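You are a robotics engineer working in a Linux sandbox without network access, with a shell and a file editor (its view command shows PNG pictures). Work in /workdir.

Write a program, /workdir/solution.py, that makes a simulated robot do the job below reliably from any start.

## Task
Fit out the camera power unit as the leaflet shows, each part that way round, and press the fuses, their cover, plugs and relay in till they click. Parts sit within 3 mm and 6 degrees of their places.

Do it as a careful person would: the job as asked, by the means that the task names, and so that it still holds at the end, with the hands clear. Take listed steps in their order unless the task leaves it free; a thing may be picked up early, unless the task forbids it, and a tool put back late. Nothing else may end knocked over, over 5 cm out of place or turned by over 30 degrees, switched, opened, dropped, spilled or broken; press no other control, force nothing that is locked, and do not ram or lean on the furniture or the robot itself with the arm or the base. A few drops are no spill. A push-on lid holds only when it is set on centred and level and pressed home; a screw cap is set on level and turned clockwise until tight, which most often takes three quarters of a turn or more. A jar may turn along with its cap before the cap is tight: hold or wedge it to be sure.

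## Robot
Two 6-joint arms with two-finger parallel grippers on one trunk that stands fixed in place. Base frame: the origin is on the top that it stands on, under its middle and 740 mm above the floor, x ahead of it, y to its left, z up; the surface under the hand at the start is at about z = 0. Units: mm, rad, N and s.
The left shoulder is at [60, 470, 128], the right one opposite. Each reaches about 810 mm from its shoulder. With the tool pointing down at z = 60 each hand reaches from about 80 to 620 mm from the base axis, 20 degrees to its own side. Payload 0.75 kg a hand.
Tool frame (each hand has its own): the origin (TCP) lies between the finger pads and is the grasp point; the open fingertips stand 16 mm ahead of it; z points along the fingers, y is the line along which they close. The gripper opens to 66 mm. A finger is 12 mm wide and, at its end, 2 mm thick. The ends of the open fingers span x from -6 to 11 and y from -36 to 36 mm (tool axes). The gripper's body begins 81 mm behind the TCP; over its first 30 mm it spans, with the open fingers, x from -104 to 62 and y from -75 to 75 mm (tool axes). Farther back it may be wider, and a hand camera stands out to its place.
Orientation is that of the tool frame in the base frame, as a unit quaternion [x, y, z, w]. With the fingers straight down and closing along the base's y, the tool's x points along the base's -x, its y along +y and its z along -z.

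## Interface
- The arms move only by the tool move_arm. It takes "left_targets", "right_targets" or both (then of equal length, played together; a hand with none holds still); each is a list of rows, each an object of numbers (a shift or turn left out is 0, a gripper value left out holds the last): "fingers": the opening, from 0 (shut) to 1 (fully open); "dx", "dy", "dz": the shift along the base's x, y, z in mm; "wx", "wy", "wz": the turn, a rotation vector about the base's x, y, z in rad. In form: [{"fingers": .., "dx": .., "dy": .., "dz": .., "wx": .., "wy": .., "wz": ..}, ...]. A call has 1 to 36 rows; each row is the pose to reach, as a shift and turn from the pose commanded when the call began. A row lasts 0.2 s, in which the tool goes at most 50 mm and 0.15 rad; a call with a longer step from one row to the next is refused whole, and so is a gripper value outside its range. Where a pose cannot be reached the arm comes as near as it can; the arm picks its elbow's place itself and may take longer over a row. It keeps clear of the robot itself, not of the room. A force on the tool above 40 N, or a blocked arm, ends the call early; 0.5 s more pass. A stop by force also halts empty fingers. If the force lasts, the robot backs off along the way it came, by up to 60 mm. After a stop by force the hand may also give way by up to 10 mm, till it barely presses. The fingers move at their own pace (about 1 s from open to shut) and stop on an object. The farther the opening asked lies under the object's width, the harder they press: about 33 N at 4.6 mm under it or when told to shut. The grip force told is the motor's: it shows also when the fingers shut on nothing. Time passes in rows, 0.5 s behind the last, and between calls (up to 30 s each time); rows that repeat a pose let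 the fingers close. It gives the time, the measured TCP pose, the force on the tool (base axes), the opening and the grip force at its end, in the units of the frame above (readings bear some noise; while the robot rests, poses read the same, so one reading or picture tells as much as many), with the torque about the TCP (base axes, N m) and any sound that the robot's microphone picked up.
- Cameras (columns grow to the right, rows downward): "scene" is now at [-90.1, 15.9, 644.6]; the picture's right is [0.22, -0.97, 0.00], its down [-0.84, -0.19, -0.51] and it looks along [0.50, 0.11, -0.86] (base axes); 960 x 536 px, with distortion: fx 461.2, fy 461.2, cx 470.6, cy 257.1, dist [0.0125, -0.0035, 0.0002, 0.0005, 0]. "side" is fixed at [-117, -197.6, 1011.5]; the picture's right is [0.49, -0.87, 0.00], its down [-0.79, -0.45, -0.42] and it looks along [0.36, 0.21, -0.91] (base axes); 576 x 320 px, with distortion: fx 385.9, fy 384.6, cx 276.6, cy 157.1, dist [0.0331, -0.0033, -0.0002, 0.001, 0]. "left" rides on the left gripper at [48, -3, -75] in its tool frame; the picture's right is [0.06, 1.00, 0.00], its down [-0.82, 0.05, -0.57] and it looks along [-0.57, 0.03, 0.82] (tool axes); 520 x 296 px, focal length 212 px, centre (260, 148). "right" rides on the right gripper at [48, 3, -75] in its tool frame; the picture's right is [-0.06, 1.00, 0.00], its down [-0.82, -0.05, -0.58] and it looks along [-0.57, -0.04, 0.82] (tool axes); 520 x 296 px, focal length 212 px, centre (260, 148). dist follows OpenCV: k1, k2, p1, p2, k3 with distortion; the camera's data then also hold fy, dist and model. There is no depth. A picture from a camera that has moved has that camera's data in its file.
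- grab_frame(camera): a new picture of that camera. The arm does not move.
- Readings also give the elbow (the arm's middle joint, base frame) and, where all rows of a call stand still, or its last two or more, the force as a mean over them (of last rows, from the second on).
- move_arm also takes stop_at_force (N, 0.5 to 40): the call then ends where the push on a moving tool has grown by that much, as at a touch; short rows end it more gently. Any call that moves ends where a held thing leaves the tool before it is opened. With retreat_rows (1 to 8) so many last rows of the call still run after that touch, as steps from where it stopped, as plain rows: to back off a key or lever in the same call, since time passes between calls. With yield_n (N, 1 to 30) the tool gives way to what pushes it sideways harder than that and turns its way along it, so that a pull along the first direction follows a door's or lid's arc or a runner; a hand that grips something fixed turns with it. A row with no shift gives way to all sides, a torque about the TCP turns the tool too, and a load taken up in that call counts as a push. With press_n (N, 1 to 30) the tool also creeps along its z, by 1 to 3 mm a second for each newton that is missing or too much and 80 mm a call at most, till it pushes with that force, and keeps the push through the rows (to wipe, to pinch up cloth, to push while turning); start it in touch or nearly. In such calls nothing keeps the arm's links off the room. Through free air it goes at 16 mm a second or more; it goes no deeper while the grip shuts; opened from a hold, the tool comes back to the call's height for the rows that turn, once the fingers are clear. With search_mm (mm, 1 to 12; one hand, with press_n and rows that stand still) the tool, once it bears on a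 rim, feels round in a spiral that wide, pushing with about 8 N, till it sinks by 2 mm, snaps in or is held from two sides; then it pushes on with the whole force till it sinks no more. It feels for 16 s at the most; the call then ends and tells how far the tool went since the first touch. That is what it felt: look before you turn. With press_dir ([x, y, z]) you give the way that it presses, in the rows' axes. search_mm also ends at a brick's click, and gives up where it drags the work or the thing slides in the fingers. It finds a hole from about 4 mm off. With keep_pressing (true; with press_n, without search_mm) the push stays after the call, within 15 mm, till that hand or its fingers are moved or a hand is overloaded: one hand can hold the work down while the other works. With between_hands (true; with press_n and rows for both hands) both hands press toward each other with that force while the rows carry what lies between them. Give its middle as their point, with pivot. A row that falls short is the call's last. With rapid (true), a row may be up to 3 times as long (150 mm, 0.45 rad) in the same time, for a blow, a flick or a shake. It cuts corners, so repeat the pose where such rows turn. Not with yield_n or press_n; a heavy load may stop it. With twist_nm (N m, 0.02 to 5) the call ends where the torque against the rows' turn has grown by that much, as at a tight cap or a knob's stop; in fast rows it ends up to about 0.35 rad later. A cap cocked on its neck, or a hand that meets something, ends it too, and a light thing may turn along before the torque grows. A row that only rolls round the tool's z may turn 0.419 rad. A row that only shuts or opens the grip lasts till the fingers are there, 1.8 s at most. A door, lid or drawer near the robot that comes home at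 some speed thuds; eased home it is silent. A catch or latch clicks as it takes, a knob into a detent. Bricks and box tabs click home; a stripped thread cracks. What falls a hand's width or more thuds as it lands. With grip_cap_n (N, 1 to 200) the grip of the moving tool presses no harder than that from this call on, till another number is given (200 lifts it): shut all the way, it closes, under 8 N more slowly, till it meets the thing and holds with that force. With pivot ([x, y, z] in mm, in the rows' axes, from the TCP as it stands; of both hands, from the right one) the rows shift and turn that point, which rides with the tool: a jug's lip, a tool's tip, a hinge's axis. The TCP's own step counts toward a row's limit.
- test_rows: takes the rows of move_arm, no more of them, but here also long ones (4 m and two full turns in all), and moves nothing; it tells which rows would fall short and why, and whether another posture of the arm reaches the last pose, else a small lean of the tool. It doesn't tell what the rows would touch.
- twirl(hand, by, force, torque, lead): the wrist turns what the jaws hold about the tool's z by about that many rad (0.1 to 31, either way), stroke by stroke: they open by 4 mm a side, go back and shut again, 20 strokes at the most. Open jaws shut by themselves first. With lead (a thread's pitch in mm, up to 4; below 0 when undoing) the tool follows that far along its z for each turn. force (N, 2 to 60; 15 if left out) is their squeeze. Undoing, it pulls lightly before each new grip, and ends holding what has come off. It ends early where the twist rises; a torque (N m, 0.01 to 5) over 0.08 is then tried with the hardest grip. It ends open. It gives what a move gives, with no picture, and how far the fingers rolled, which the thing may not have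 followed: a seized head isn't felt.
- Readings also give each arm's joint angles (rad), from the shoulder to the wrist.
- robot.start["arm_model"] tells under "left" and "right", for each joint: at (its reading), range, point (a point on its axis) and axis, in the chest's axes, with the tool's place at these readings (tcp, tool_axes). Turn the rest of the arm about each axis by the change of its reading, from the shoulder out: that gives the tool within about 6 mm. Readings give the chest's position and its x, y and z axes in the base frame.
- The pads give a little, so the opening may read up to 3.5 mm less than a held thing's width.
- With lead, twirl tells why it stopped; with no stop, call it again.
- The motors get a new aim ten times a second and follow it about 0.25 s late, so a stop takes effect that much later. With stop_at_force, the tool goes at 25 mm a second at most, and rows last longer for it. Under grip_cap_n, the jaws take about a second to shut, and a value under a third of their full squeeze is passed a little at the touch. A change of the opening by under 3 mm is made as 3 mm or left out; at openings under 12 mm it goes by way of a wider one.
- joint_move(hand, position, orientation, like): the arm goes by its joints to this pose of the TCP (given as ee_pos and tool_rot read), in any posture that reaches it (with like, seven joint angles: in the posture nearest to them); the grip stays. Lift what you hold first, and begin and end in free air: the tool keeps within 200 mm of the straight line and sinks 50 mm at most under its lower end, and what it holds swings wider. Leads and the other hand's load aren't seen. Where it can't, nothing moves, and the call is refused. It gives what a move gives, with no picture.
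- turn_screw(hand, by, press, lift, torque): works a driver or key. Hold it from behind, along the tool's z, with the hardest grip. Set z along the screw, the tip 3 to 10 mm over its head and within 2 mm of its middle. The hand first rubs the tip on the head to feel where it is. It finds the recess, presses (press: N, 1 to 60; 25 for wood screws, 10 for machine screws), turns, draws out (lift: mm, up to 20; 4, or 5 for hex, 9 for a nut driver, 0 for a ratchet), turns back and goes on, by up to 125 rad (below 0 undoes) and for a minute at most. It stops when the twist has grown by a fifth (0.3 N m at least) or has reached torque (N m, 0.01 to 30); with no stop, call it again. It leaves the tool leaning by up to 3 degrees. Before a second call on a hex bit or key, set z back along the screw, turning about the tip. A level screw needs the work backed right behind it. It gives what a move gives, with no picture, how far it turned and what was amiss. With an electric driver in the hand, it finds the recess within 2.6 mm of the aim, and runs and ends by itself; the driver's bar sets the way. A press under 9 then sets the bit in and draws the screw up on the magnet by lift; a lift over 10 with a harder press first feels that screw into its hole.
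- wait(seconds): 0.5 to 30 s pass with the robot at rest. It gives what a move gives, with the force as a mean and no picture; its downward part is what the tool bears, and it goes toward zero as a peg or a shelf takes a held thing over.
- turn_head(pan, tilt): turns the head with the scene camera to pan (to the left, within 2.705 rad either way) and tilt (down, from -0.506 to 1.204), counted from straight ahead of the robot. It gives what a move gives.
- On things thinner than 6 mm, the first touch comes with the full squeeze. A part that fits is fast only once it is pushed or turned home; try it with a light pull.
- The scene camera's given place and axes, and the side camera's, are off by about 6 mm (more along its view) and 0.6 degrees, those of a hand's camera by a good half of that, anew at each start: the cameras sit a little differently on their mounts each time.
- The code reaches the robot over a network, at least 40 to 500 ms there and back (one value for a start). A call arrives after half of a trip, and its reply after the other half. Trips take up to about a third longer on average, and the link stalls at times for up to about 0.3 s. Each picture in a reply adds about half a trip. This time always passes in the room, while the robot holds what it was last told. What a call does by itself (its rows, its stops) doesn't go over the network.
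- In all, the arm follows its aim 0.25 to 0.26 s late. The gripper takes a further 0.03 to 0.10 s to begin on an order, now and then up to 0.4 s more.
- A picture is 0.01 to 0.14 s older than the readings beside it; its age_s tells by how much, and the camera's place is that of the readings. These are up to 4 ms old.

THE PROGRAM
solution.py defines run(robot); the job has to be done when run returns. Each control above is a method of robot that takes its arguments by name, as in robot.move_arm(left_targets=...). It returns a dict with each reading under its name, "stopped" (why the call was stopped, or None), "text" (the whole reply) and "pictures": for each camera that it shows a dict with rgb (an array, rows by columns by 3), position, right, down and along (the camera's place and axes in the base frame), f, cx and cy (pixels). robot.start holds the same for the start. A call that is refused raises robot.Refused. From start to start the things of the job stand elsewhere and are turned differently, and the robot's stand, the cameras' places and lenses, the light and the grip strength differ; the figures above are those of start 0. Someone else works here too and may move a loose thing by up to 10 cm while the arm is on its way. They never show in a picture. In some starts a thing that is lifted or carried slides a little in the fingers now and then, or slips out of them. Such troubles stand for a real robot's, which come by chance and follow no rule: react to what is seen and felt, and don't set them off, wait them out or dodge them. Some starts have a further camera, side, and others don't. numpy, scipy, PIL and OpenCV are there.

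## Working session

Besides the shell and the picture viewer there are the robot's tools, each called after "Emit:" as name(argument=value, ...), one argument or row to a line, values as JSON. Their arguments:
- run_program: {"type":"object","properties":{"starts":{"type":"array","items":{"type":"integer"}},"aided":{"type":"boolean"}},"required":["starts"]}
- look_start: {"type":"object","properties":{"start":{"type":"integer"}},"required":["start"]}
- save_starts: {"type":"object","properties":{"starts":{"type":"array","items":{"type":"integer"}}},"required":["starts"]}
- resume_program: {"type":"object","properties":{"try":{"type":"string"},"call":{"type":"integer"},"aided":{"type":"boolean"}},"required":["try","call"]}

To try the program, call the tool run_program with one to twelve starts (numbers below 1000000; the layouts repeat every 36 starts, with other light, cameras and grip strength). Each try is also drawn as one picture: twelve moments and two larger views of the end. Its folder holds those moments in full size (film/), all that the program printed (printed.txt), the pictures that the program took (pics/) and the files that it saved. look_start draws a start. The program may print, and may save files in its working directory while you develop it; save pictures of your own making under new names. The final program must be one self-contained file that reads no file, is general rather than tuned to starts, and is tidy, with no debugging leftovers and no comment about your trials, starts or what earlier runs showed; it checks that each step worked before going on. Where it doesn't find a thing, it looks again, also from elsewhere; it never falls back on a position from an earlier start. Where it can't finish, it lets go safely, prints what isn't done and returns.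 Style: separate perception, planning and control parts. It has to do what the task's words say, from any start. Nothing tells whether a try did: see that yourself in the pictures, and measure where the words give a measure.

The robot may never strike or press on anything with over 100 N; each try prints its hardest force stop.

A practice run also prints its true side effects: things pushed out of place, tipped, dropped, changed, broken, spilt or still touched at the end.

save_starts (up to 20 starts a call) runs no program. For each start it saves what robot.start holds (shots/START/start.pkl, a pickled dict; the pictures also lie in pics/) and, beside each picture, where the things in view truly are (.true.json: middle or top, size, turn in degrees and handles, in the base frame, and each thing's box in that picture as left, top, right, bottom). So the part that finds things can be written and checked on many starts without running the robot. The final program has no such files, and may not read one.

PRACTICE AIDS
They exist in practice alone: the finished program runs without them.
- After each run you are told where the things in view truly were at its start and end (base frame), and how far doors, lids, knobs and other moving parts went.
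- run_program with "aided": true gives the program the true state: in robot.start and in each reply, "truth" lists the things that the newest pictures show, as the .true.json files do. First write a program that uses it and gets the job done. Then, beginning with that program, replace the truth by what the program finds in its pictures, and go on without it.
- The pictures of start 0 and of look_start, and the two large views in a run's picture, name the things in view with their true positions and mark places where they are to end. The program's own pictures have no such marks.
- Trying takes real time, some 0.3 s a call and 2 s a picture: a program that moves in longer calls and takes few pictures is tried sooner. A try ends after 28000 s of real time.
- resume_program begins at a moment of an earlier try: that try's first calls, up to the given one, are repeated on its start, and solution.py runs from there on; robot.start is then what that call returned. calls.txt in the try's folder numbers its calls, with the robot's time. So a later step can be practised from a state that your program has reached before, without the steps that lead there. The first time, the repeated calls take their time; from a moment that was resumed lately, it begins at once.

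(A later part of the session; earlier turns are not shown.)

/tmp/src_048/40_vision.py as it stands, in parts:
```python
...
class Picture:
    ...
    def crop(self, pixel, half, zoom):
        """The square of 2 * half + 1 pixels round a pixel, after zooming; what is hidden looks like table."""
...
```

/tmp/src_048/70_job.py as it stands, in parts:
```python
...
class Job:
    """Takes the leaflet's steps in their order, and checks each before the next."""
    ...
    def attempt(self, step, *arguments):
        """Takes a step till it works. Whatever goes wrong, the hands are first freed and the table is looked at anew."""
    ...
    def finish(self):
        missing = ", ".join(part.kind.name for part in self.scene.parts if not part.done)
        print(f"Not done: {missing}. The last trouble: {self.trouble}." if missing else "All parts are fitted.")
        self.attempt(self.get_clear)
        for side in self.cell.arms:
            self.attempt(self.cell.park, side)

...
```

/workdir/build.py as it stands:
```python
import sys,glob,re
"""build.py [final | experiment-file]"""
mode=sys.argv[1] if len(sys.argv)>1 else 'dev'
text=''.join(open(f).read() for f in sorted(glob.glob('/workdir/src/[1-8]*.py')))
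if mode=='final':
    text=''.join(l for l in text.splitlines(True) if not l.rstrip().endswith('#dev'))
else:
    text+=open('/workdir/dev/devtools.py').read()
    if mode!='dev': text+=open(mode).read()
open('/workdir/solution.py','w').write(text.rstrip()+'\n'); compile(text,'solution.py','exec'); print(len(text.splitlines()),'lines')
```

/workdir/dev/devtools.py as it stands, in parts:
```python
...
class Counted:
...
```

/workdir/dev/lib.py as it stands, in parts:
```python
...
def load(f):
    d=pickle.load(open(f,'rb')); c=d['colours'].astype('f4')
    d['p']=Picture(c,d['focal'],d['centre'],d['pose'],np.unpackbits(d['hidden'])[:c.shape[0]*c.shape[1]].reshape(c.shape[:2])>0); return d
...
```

View /tmp/m.png

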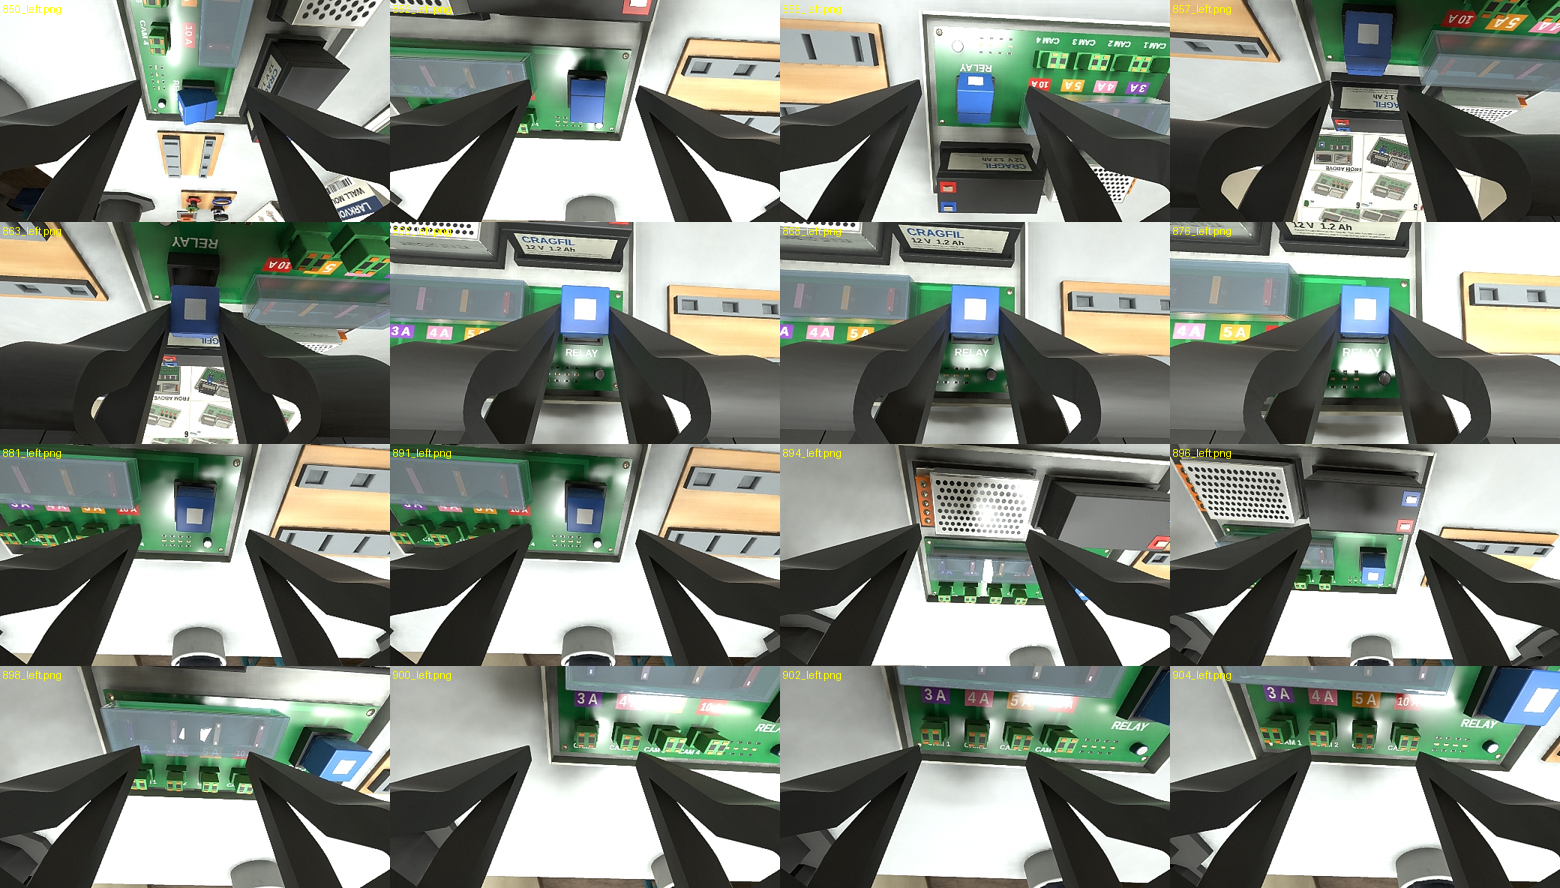

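```bash
cd /workdir; python3 - <<'E'
import pickle,glob,collections
c=collections.defaultdict(list)
for f in sorted(glob.glob('runs/*/keep/end.pkl')):
    T=pickle.load(open(f,'rb'))
    for t in T:
        if t['name']=='blue relay' and abs(t['centre'][2]-31)<1.5: c[int(round(t['yaw']/90))%4*90].append(f.split('/')[1])
for k,v in c.items(): print(k,len(v),v[:8])
E
python3 - <<'E'
from PIL import Image, ImageDraw
import glob
im=Image.new('RGB',(1560,592+296))
i=0
for run,sl in (('049_start40087',slice(-29,-20)),):
  fs=sorted(glob.glob(f'/workdir/runs/{run}/pics/*_left.png'),key=lambda f:int(f.split('/')[-1].split('_')[0]))[-27:-18]
  for f in fs:
    p=Image.open(f).convert('RGB'); ImageDraw.Draw(p).text((3,3),f.split('/')[-1],fill='red'); im.paste(p,(i%3*520,i//3*296)); i+=1
im.save('/tmp/m.png')
E
sed -n '800,826p' runs/049_start40087/calls.txt | tr '\n' ';'; echo; grep -n joint_move runs/049_start5023/calls.txt runs/049_start40087/calls.txt runs/045_start235/calls.txt runs/044_start231/calls.txt | cut -d: -f1,3 | cut -c6- | tr '\n' ';'
```

```text
180 72 ['028_start1', '028_start14', '028_start2', '028_start3', '028_start4', '029_start2', '029_start7', '029_start8']
0 2 ['032_start0', '039_start116']
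270 2 ['039_start117', '040_start122']
90 2 ['039_start120', '040_start118']
800 1844.0 s move_arm;801 1844.2 s grab_frame;802 1846.0 s move_arm;803 1848.2 s move_arm;804 1849.6 s move_arm;805 1851.0 s move_arm;806 1853.1 s move_arm;807 1853.4 s grab_frame;808 1862.0 s move_arm;809 1867.5 s move_arm;810 1867.8 s grab_frame;811 1869.8 s move_arm;812 1870.1 s grab_frame;813 1871.7 s move_arm;814 1873.2 s move_arm;815 1874.6 s move_arm;816 1876.3 s move_arm;817 1877.9 s move_arm;818 1879.5 s move_arm;819 1881.1 s move_arm;820 1881.3 s grab_frame;821 1883.1 s move_arm;822 1884.3 s move_arm;823 1887.1 s move_arm;824 1891.0 s move_arm;825 1891.3 s grab_frame;826 1893.3 s move_arm;
049_start5023/calls.txt:1 0.8 s joint_move;049_start5023/calls.txt:3 4.5 s joint_move;049_start5023/calls.txt:282 627.6 s joint_move;049_start5023/calls.txt:519 1073.8 s joint_move;049_start40087/calls.txt:1 0.9 s joint_move;049_start40087/calls.txt:3 4.1 s joint_move;049_start40087/calls.txt:279 666.5 s joint_move;049_start40087/calls.txt:518 1172.0 s joint_move;049_start40087/calls.txt:588 1360.7 s joint_move;049_start40087/calls.txt:654 1509.8 s joint_move;049_start40087/calls.txt:718 1654.4 s joint_move;049_start40087/calls.txt:766 1768.1 s joint_move;045_start235/calls.txt:1 0.8 s joint_move;045_start235/calls.txt:3 4.2 s joint_move;045_start235/calls.txt:280 594.2 s joint_move;045_start235/calls.txt:522 1120.4 s joint_move;045_start235/calls.txt:732 1584.9 s joint_move;044_start231/calls.txt:1 0.8 s joint_move;044_start231/calls.txt:3 4.6 s joint_move;044_start231/calls.txt:311 698.5 s joint_move;044_start231/calls.txt:328 730.0 s joint_move;044_start231/calls.txt:513 1099.3 s joint_move;044_start231/calls.txt:695 1505.6 s joint_move;
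```

View /tmp/m.png

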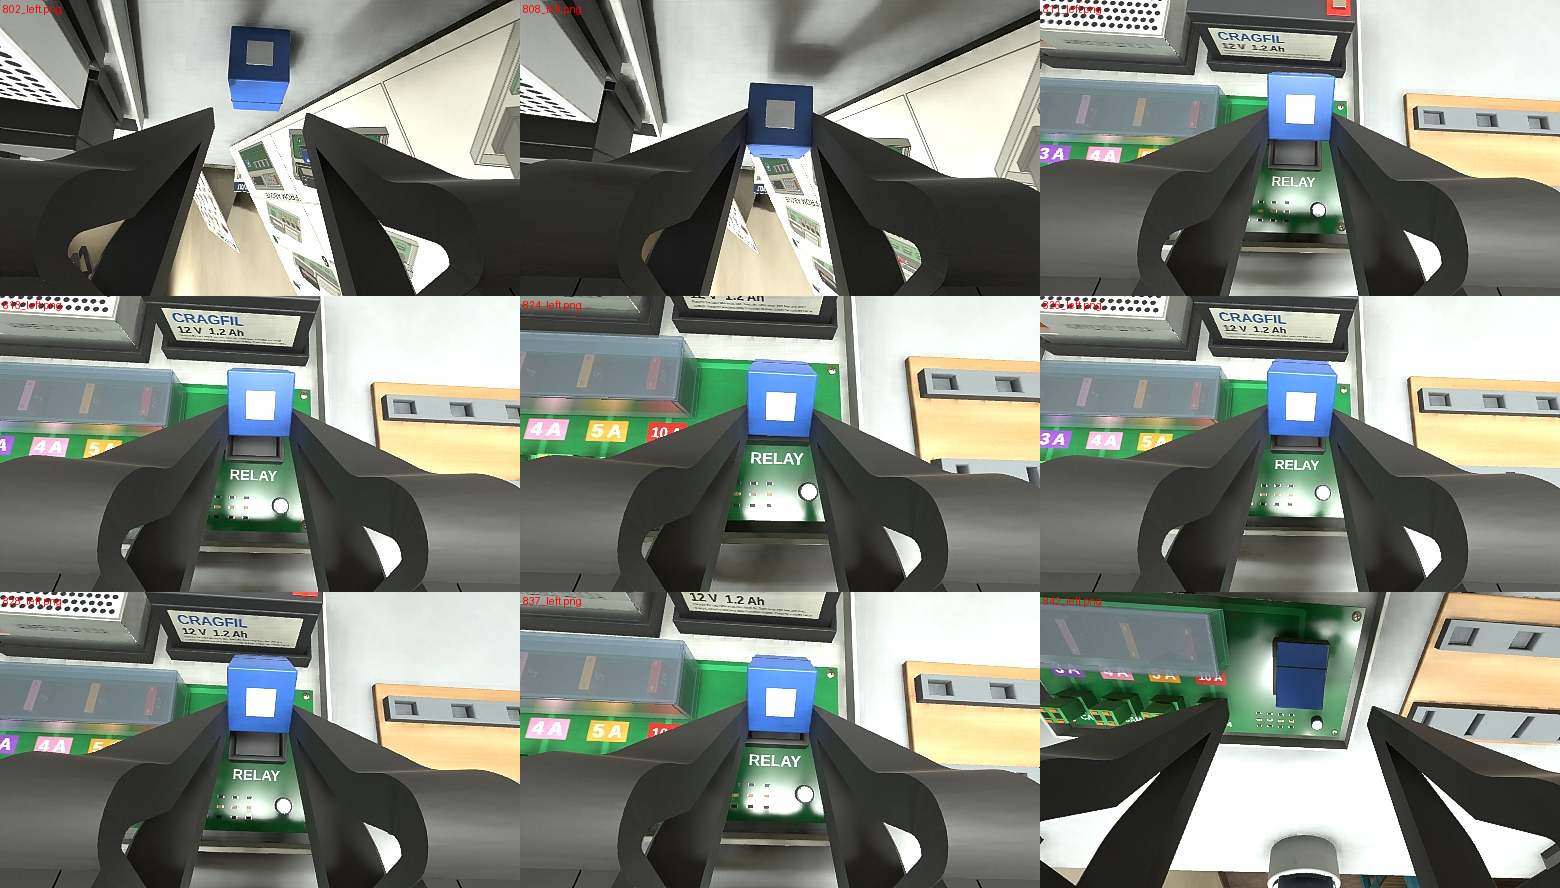

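```bash
cd /workdir; for r in 032_start0 039_start116 039_start117 040_start122 039_start120 040_start118 028_start1; do echo "== $r"; awk '/insert relay/{buf=""} {buf=buf"\n"$0} END{print buf}' runs/$r/printed.txt | grep -iE "heard|snap|VERDICT" | cut -c1-100 | head -3; done; python3 - <<'E'
from PIL import Image
a=Image.open('/workdir/runs/049_start40087/pics/846_scene.png').convert('RGB'); print(a.size)
import glob
p=Image.open('/workdir/runs/049_start40087/pics/863_left.png').convert('RGB').crop((190,185,330,296)).rotate(180).resize((700,555),Image.LANCZOS)
im=Image.new('RGB',(1450,555)); im.paste(a.crop((330,60,600,200)).resize((750,390),Image.LANCZOS),(0,0)); im.paste(p,(750,0)); im.save('/tmp/m.png')
E
ls /workdir/*.png /tmp/*leaf* 2>/dev/null | head
```

```text
== 032_start0
== 039_start116
== 039_start117
== 040_start122
== 039_start120
== 040_start118
== 028_start1
(960, 536)
```

View /tmp/m.png

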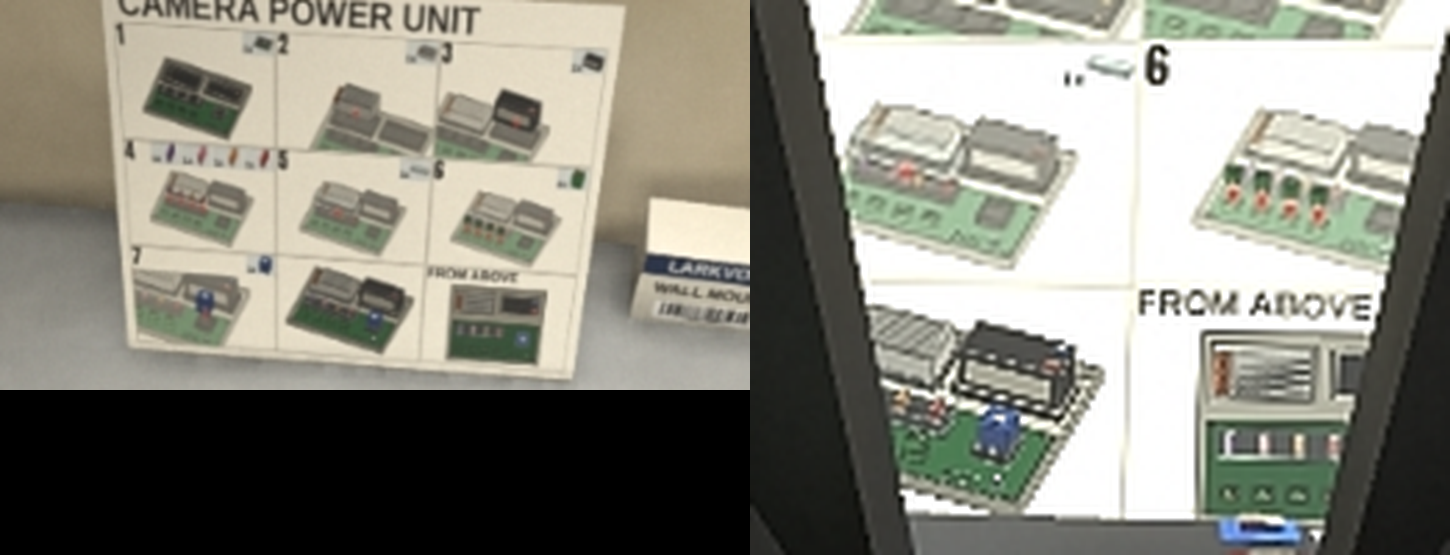

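```bash
cd /workdir; cat dev/tr.sh; ls runs/039_start116 runs/039_start116/keep | head -12; for r in 032_start0 039_start116 039_start117 040_start122 039_start120 040_start118 028_start1; do echo "== $r"; f=$(ls runs/$r/keep/*.txt runs/$r/*trace* runs/$r/keep/*.log 2>/dev/null | head -1); awk '/pick relay/{buf=""} {buf=buf"\n"$0} END{print buf}' $f | grep -iE "heard|snap|VERDICT" | cut -c1-100 | head -3; done
```

```text
#!/bin/bash
# tr.sh dir [from-line] [lines] [width]
tail -n +${2:-1} $1/trace.txt | head -n ${3:-1000} | sed 's/np.float64//g; s/  */ /g; s/\[ /[/g; s/ \]/]/g; s/-0\.\([] ]\)/0\1/g; s/\([0-9]\)\.\([] ]\)/\1\2/g' | cut -c1-${4:-190}
runs/039_start116:
calls.txt
film
film.png
keep
pics
printed.txt
solution.py
trace.txt

runs/039_start116/keep:
001_survey.pkl
== 032_start0
3461 1115 289 TEXT the left tool went since the first touch: [-0.5, 0.7, -5.4] | heard: snap | stopp
3479 1135 292 VERDICT BAD 2: battery [ 74.  59. -10.] y0 t90; plug [ 0. 34. -0.] y-1 t0
== 039_start116
2521  973 231 TEXT heard: snap
2547  991 233 VERDICT GOOD
== 039_start117
3043 1376 346 TEXT heard: snap
3057 1383 347 VERDICT GOOD
== 040_start122
2593  956 226 TEXT heard: snap
2655 1002 238 VERDICT GOOD
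== 039_start120
2313  980 228 TEXT the left tool went since the first touch: [-0.3, 0.4, -5.6] | heard: snap | stopp
2344 1000 231 VERDICT GOOD
== 040_start118
3019 1219 321 TEXT heard: snap
3093 1286 335 VERDICT GOOD
== 028_start1
1150  833 185 TEXT heard: snap
```

```bash
cd /workdir; sed -n '268,288p' runs/049_start5023/calls.txt | tr '\n' ';' | sed 's/ s / /g; s/move_arm/m/g'; echo; sed -n '506,524p' runs/049_start5023/calls.txt | tr '\n' ';'| sed 's/ s / /g; s/move_arm/m/g'; echo; sed -n '266,286p' runs/049_start40087/calls.txt | tr '\n' ';'| sed 's/ s / /g; s/move_arm/m/g'; echo;  sed -n '506,524p' runs/049_start40087/calls.txt | tr '\n' ';'| sed 's/ s / /g; s/move_arm/m/g'; echo; grep -l "force on the tool\|by force" runs/0[34]*/trace.txt | wc -l; grep -h "stopped" runs/03[4-9]*/trace.txt runs/04*/trace.txt | sed -E 's/.*stopped/stopped/; s/[0-9.]+/N/g' | cut -c1-120 | sort | uniq -c | sort -rn | head; python3 - <<'E'
from PIL import Image, ImageDraw
import glob
im=Image.new('RGB',(1560,444))
for r,c in enumerate((282,519)):
  fs=sorted(glob.glob(f'/workdir/runs/049_start5023/pics/*_*.png'),key=lambda f:int(f.split('/')[-1].split('_')[0]))
  n=[int(f.split('/')[-1].split('_')[0]) for f in fs]
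  i0=max(i for i,k in enumerate(n) if k<=c)
  for i,f in enumerate(fs[i0-1:i0+3]):
    p=Image.open(f).convert('RGB').resize((390,222)); ImageDraw.Draw(p).text((3,3),f.split('/')[-1],fill='red'); im.paste(p,(i*390,r*222))
im.save('/tmp/m.png')
E
```

```text
268 602.4 turn_head;269 602.5 grab_frame;270 608.5 m;271 608.7 grab_frame;272 615.1 m;273 615.2 grab_frame;274 620.0 m;275 620.1 grab_frame;276 621.3 m;277 622.5 m;278 623.7 m;279 624.6 m;280 626.6 m;281 626.7 grab_frame;282 627.6 joint_move;283 634.4 m;284 634.5 grab_frame;285 636.5 m;286 637.5 m;287 639.3 m;288 641.3 m;
506 1051.9 m;507 1054.1 m;508 1054.2 grab_frame;509 1062.2 m;510 1063.8 m;511 1063.8 grab_frame;512 1065.3 m;513 1065.4 grab_frame;514 1066.8 m;515 1067.8 m;516 1069.2 m;517 1070.4 m;518 1073.0 m;519 1073.8 joint_move;520 1073.9 grab_frame;521 1075.3 m;522 1076.3 m;523 1078.7 m;524 1083.3 m;
266 639.3 grab_frame;267 645.7 m;268 646.0 grab_frame;269 652.6 m;270 652.8 grab_frame;271 657.2 m;272 657.5 grab_frame;273 659.2 m;274 660.6 m;275 661.8 m;276 662.9 m;277 665.1 m;278 665.4 grab_frame;279 666.5 joint_move;280 673.6 m;281 673.9 grab_frame;282 676.2 m;283 677.4 m;284 678.6 m;285 680.8 m;286 682.4 m;
506 1147.6 m;507 1150.0 m;508 1150.2 grab_frame;509 1158.5 m;510 1160.3 m;511 1160.6 grab_frame;512 1162.3 m;513 1162.6 grab_frame;514 1164.2 m;515 1165.8 m;516 1167.4 m;517 1171.0 m;518 1172.0 joint_move;519 1172.3 grab_frame;520 1174.1 m;521 1175.2 m;522 1177.8 m;523 1182.7 m;524 1182.9 grab_frame;
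12
    115 stopped in row N (left hand): it sank and bears again, or is held from two sides
     15 stopped in row N (left hand): the force on the tool passed its limit at N N (the readings are from after the stop)
     13 stopped on its way
      3 stopped in row N (left hand): the held thing left the tool
      1 stopped in row N (right hand): the held thing left the tool
```

View /tmp/m.png

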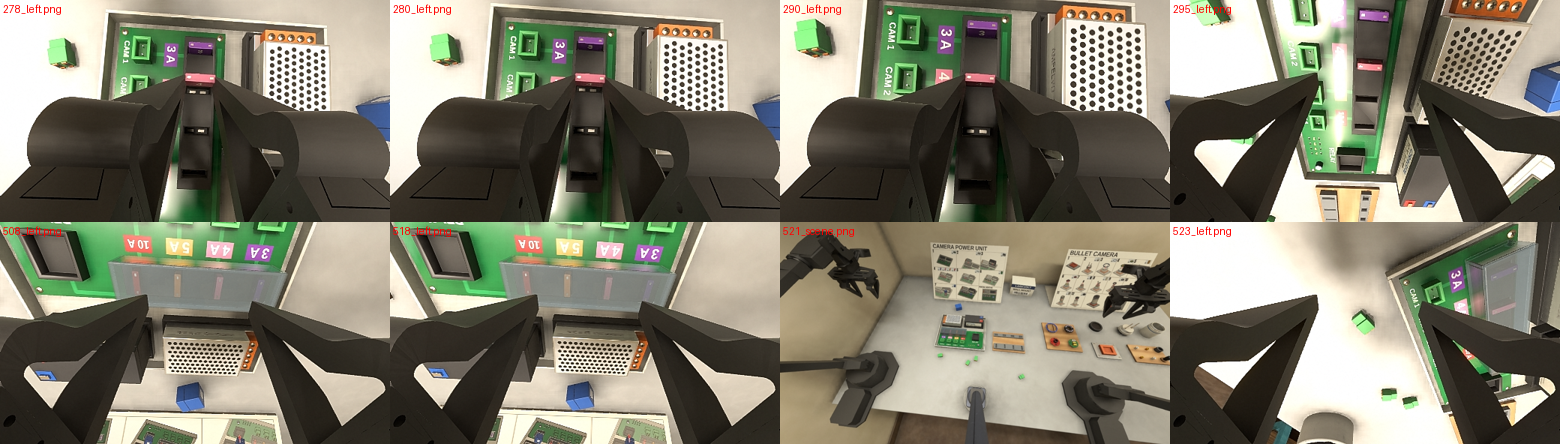

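```bash
cd /workdir; ls -d runs/*_start19 runs/*_start91 runs/*_start55 2>/dev/null | tr '\n' ' '; echo; for f in $(ls runs/03[4-9]*/trace.txt runs/04*/trace.txt); do grep -Hn "passed its limit" $f | sed -E 's/runs\///; s/\/trace.txt//; s/TEXT.*limit at/ /' | cut -c1-60; done; cat dev/devtools.py | sed -n '1,30p' | cut -c1-200
```

```text
runs/030_start19 runs/036_start91 
034_start67:57: 257  101  19   40 N (the readings are from a
034_start83:203: 696  353  86   45 N (the readings are from 
036_start100:280: 805  489 114   40 N (the readings are from
036_start90:45: 178   87  17   40 N (the readings are from a
040_start124:81: 711  178  38   40 N (the readings are from 
040_start124:98: 870  215  49   40 N (the readings are from 
040_start124:115:1012  252  60   40 N (the readings are from
040_start124:132:1158  291  71   40 N (the readings are from
040_start124:149:1308  328  82   40 N (the readings are from
040_start124:166:1460  366  93   40 N (the readings are from
040_start124:183:1603  404 104   40 N (the readings are from
040_start124:200:1742  442 115   40 N (the readings are from
040_start124:217:1889  481 126   40 N (the readings are from
040_start124:219:1896  485 126   40 N (the readings are from
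040_start124:220:1903  489 126   40 N (the readings are from


import pickle,time,os,builtins
np.set_printoptions(precision=1,suppress=True,linewidth=220)
_T0=time.time(); _N=[0]; _R=[None]; D=np.array([1,1,1,57,57,57]); STATE=None
def trace(*a):
    with open('trace.txt','a') as f: print('%4d %4d %3d'%(time.time()-_T0,_R[0].n if _R[0] else 0,_N[0]),*[round(float(x),2) if isinstance(x,(float,np.floating)) else x for x in a],file=f)
def keep(name,picture=None,items=(),**more):
    _N[0]+=1; os.makedirs('keep',exist_ok=True); d=dict(more,truth=_R[0].truth)
    if picture is not None: d.update(colours=picture.colours.astype('f2'),focal=picture.focal,centre=picture.centre,pose=picture.pose,hidden=np.packbits(picture.hidden),items=list(items))
    pickle.dump(d,open('keep/%03d_%s.pkl'%(_N[0],name.replace(' ','_')),'wb')); return _N[0]
def trace_text(reply):
    odd=[l for l in reply.get('text','').splitlines() if not l.startswith(('clock','left_','right_','chest','head pan','stops so far','hardest press','left joints allow','right joints allow','taken'))
    if odd: trace('TEXT',' | '.join(odd).replace('; the commanded pose is now the measured one','')[:300])
class Counted:
    def __init__(s,robot): s._r=robot; s.n=0; s.start=robot.start if not STATE else dict(robot.start,pictures={h:dict(position=apply(make_pose(robot.start[h+'_ee_pos'],Rotation.from_quat(robot.start[h
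    def __getattr__(s,name):
        f=getattr(s._r,name)
        def g(*a,**k):
            s.n+=1; r=f(*a,**k)
            if name=='grab_frame':
                s.truth=r.get('truth'); s.chassis=[t for t in s.truth or [] if t['name']=='power unit chassis'] or s.chassis
            return r
        return g
NAMES={'supply':'supply module','battery':'backup battery','plug':'output plug','relay':'blue relay'}
def truth_note(job,part):
    T=_R[0].truth
    if not T: return ''
    ch=[t for t in T if t['name']=='power unit chassis']; ts=[t for t in T if t['name']==NAMES.get(part.kind.name,part.kind.name)]
    if not ts or not ch: return ''
```

```bash
cd /workdir; cat > dev/e50.py <<'E'
def run(robot):
    robot=Counted(robot); job=Job(robot)
    for part in job.scene.parts[:8]: job.attempt(job.fit,part)
    job.finish()
E
python3 build.py dev/e50.py
```

```text
2725 lines
```

Emit:
run_program(
  starts=[5023],
  aided=true,
)

```text
start 5023: the program ran to its end; ended at 1092 s after 526 calls; force stops 0; side effects: none; picture: runs/050_start5023/film.png
truly, at the start (base frame, mm): supply module middle [295.0, 393.0, 17.0], turned 79.0 degrees; backup battery middle [434.0, 283.0, 26.0], turned -168.0 degrees; purple fuse middle [281.0, -258.0, 3.0], turned 71.0 degrees; pink fuse middle [388.0, -169.0, 3.0], turned 134.0 degrees; orange fuse middle [262.0, -303.0, 3.0], turned -40.0 degrees; red fuse middle [146.0, -68.0, 3.0], turned 25.0 degrees; output plug middle [171.0, 188.0, 6.0], turned 14.0 degrees; output plug middle [109.0, -195.0, 6.0], turned 31.0 degrees; output plug middle [173.0, 13.0, 6.0], turned -95.0 degrees; output plug middle [149.0, 50.0, 6.0], turned -114.0 degrees; blue relay middle [476.0, 143.0, 14.0], turned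 -67.0 degrees; fuse cover middle [476.0, 433.0, 14.0], turned 97.0 degrees; power unit chassis middle [313.0, 100.0, 11.0], turned -90.0 degrees; fuse stand middle [278.0, -145.0, 8.0], turned -90.0 degrees; leaflet middle [637.0, 100.0, 133.0], turned -90.0 degrees; sensor board middle [296.0, -376.0, 23.0], turned -90.0 degrees
truly, at the end (base frame, mm): supply module middle [369.0, 161.0, 23.0], turned -90.0 degrees; backup battery middle [368.0, 41.0, 32.0], turned -90.0 degrees; purple fuse middle [297.0, 191.0, 22.0], turned -90.0 degrees; pink fuse middle [297.0, 157.0, 22.0], turned -90.0 degrees; orange fuse middle [297.0, 123.0, 22.0], turned -89.0 degrees; red fuse middle [297.0, 89.0, 22.0], turned -89.0 degrees; output plug middle [247.0, 191.0, 24.0], turned 90.0 degrees; output plug middle [109.0, -195.0, 6.0], turned 31.0 degrees; output plug middle [173.0, 13.0, 6.0], turned -95.0 degrees; output plug middle [149.0, 50.0, 6.0], turned -114.0 degrees; blue relay middle [476.0, 143.0, 14.0], turned -67.0 degrees; fuse cover middle [297.0, 140.0, 24.0], turned 90.0 degrees; power board middle [296.0, -464.0, 21.0], turned -90.0 degrees; diode ring middle [380.0, -464.0, 19.0], turned -90.0 degrees; sensor board middle [296.0, -376.0, 23.0], turned -90.0 degrees; ribbed parts board middle [338.0, -420.0, 8.0], turned -90.0 degrees
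Not done: plug, plug, plug, relay. The last trouble: it is no longer there.
```

```bash
cd /workdir; python3 build.py final; md5sum solution.py; grep -nE "TEXT|TROUBLE|REFUSED" runs/050_start5023/trace.txt | grep -v "heard: snap$" | cut -c1-230; echo; awk '$2>=266 && $2<=286' runs/050_start5023/trace.txt | sed 's/np.float64//g; s/  */ /g' | cut -c1-170; echo; grep -E "push (21|26)" runs/050_start5023/trace.txt | sed 's/  */ /g' | cut -c1-120 | head -12
```

```text
2613 lines
fefc3700ea40abe61d50ee396b27ee12  solution.py
230: 636  410  88 TROUBLE it is no longer there

 474 268 52 chassis from the head 0.86 182 [-0.6 -0.3 0. -0. -0. -0. ]
 476 268 52 spotted fuse 85 (475 439) plug 93 (171 190) plug 93 (112 -193) rela 91 (477 147) plug 90 (150 52) plug 86 (174 16) red 75 (149 -65) oran 74 (265 -300)
 482 272 52 located orange fuse score 1.27 lead 0.39 tint 0.59 0.84 37 [ 266.2 -299.8 1.9] [-1. -0. 0.] was [ 265.6 -300.1 2.5]
 483 272 54 pick orange fuse right cost 0.96 gap 33.0 depth 4.7 width 19.0 [ 0.2 -0.1 -1. ] staged
 485 274 54 above 0.9 [ 0. -0.1 -0.1 -0.1 0.1 -0.7] ev 0.78
 487 277 55 down -0.7 [ 0.3 -0.7 -0.4 -0.1 -0. -0. ] [ 0.6 0.4 13.5]
 488 278 55 shut 17.8 [-2.3 -4.1 -0.8 -0.9 0.3 0. ]
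 489 280 55 held 17.8 [ 0.1 0.1 0.9 0. -0.3 -0. ] ev 0.72
 494 282 56 held 17.8 [-0.1 0.1 -0.2 -0.1 -0.1 0.1] ev 0.69
```

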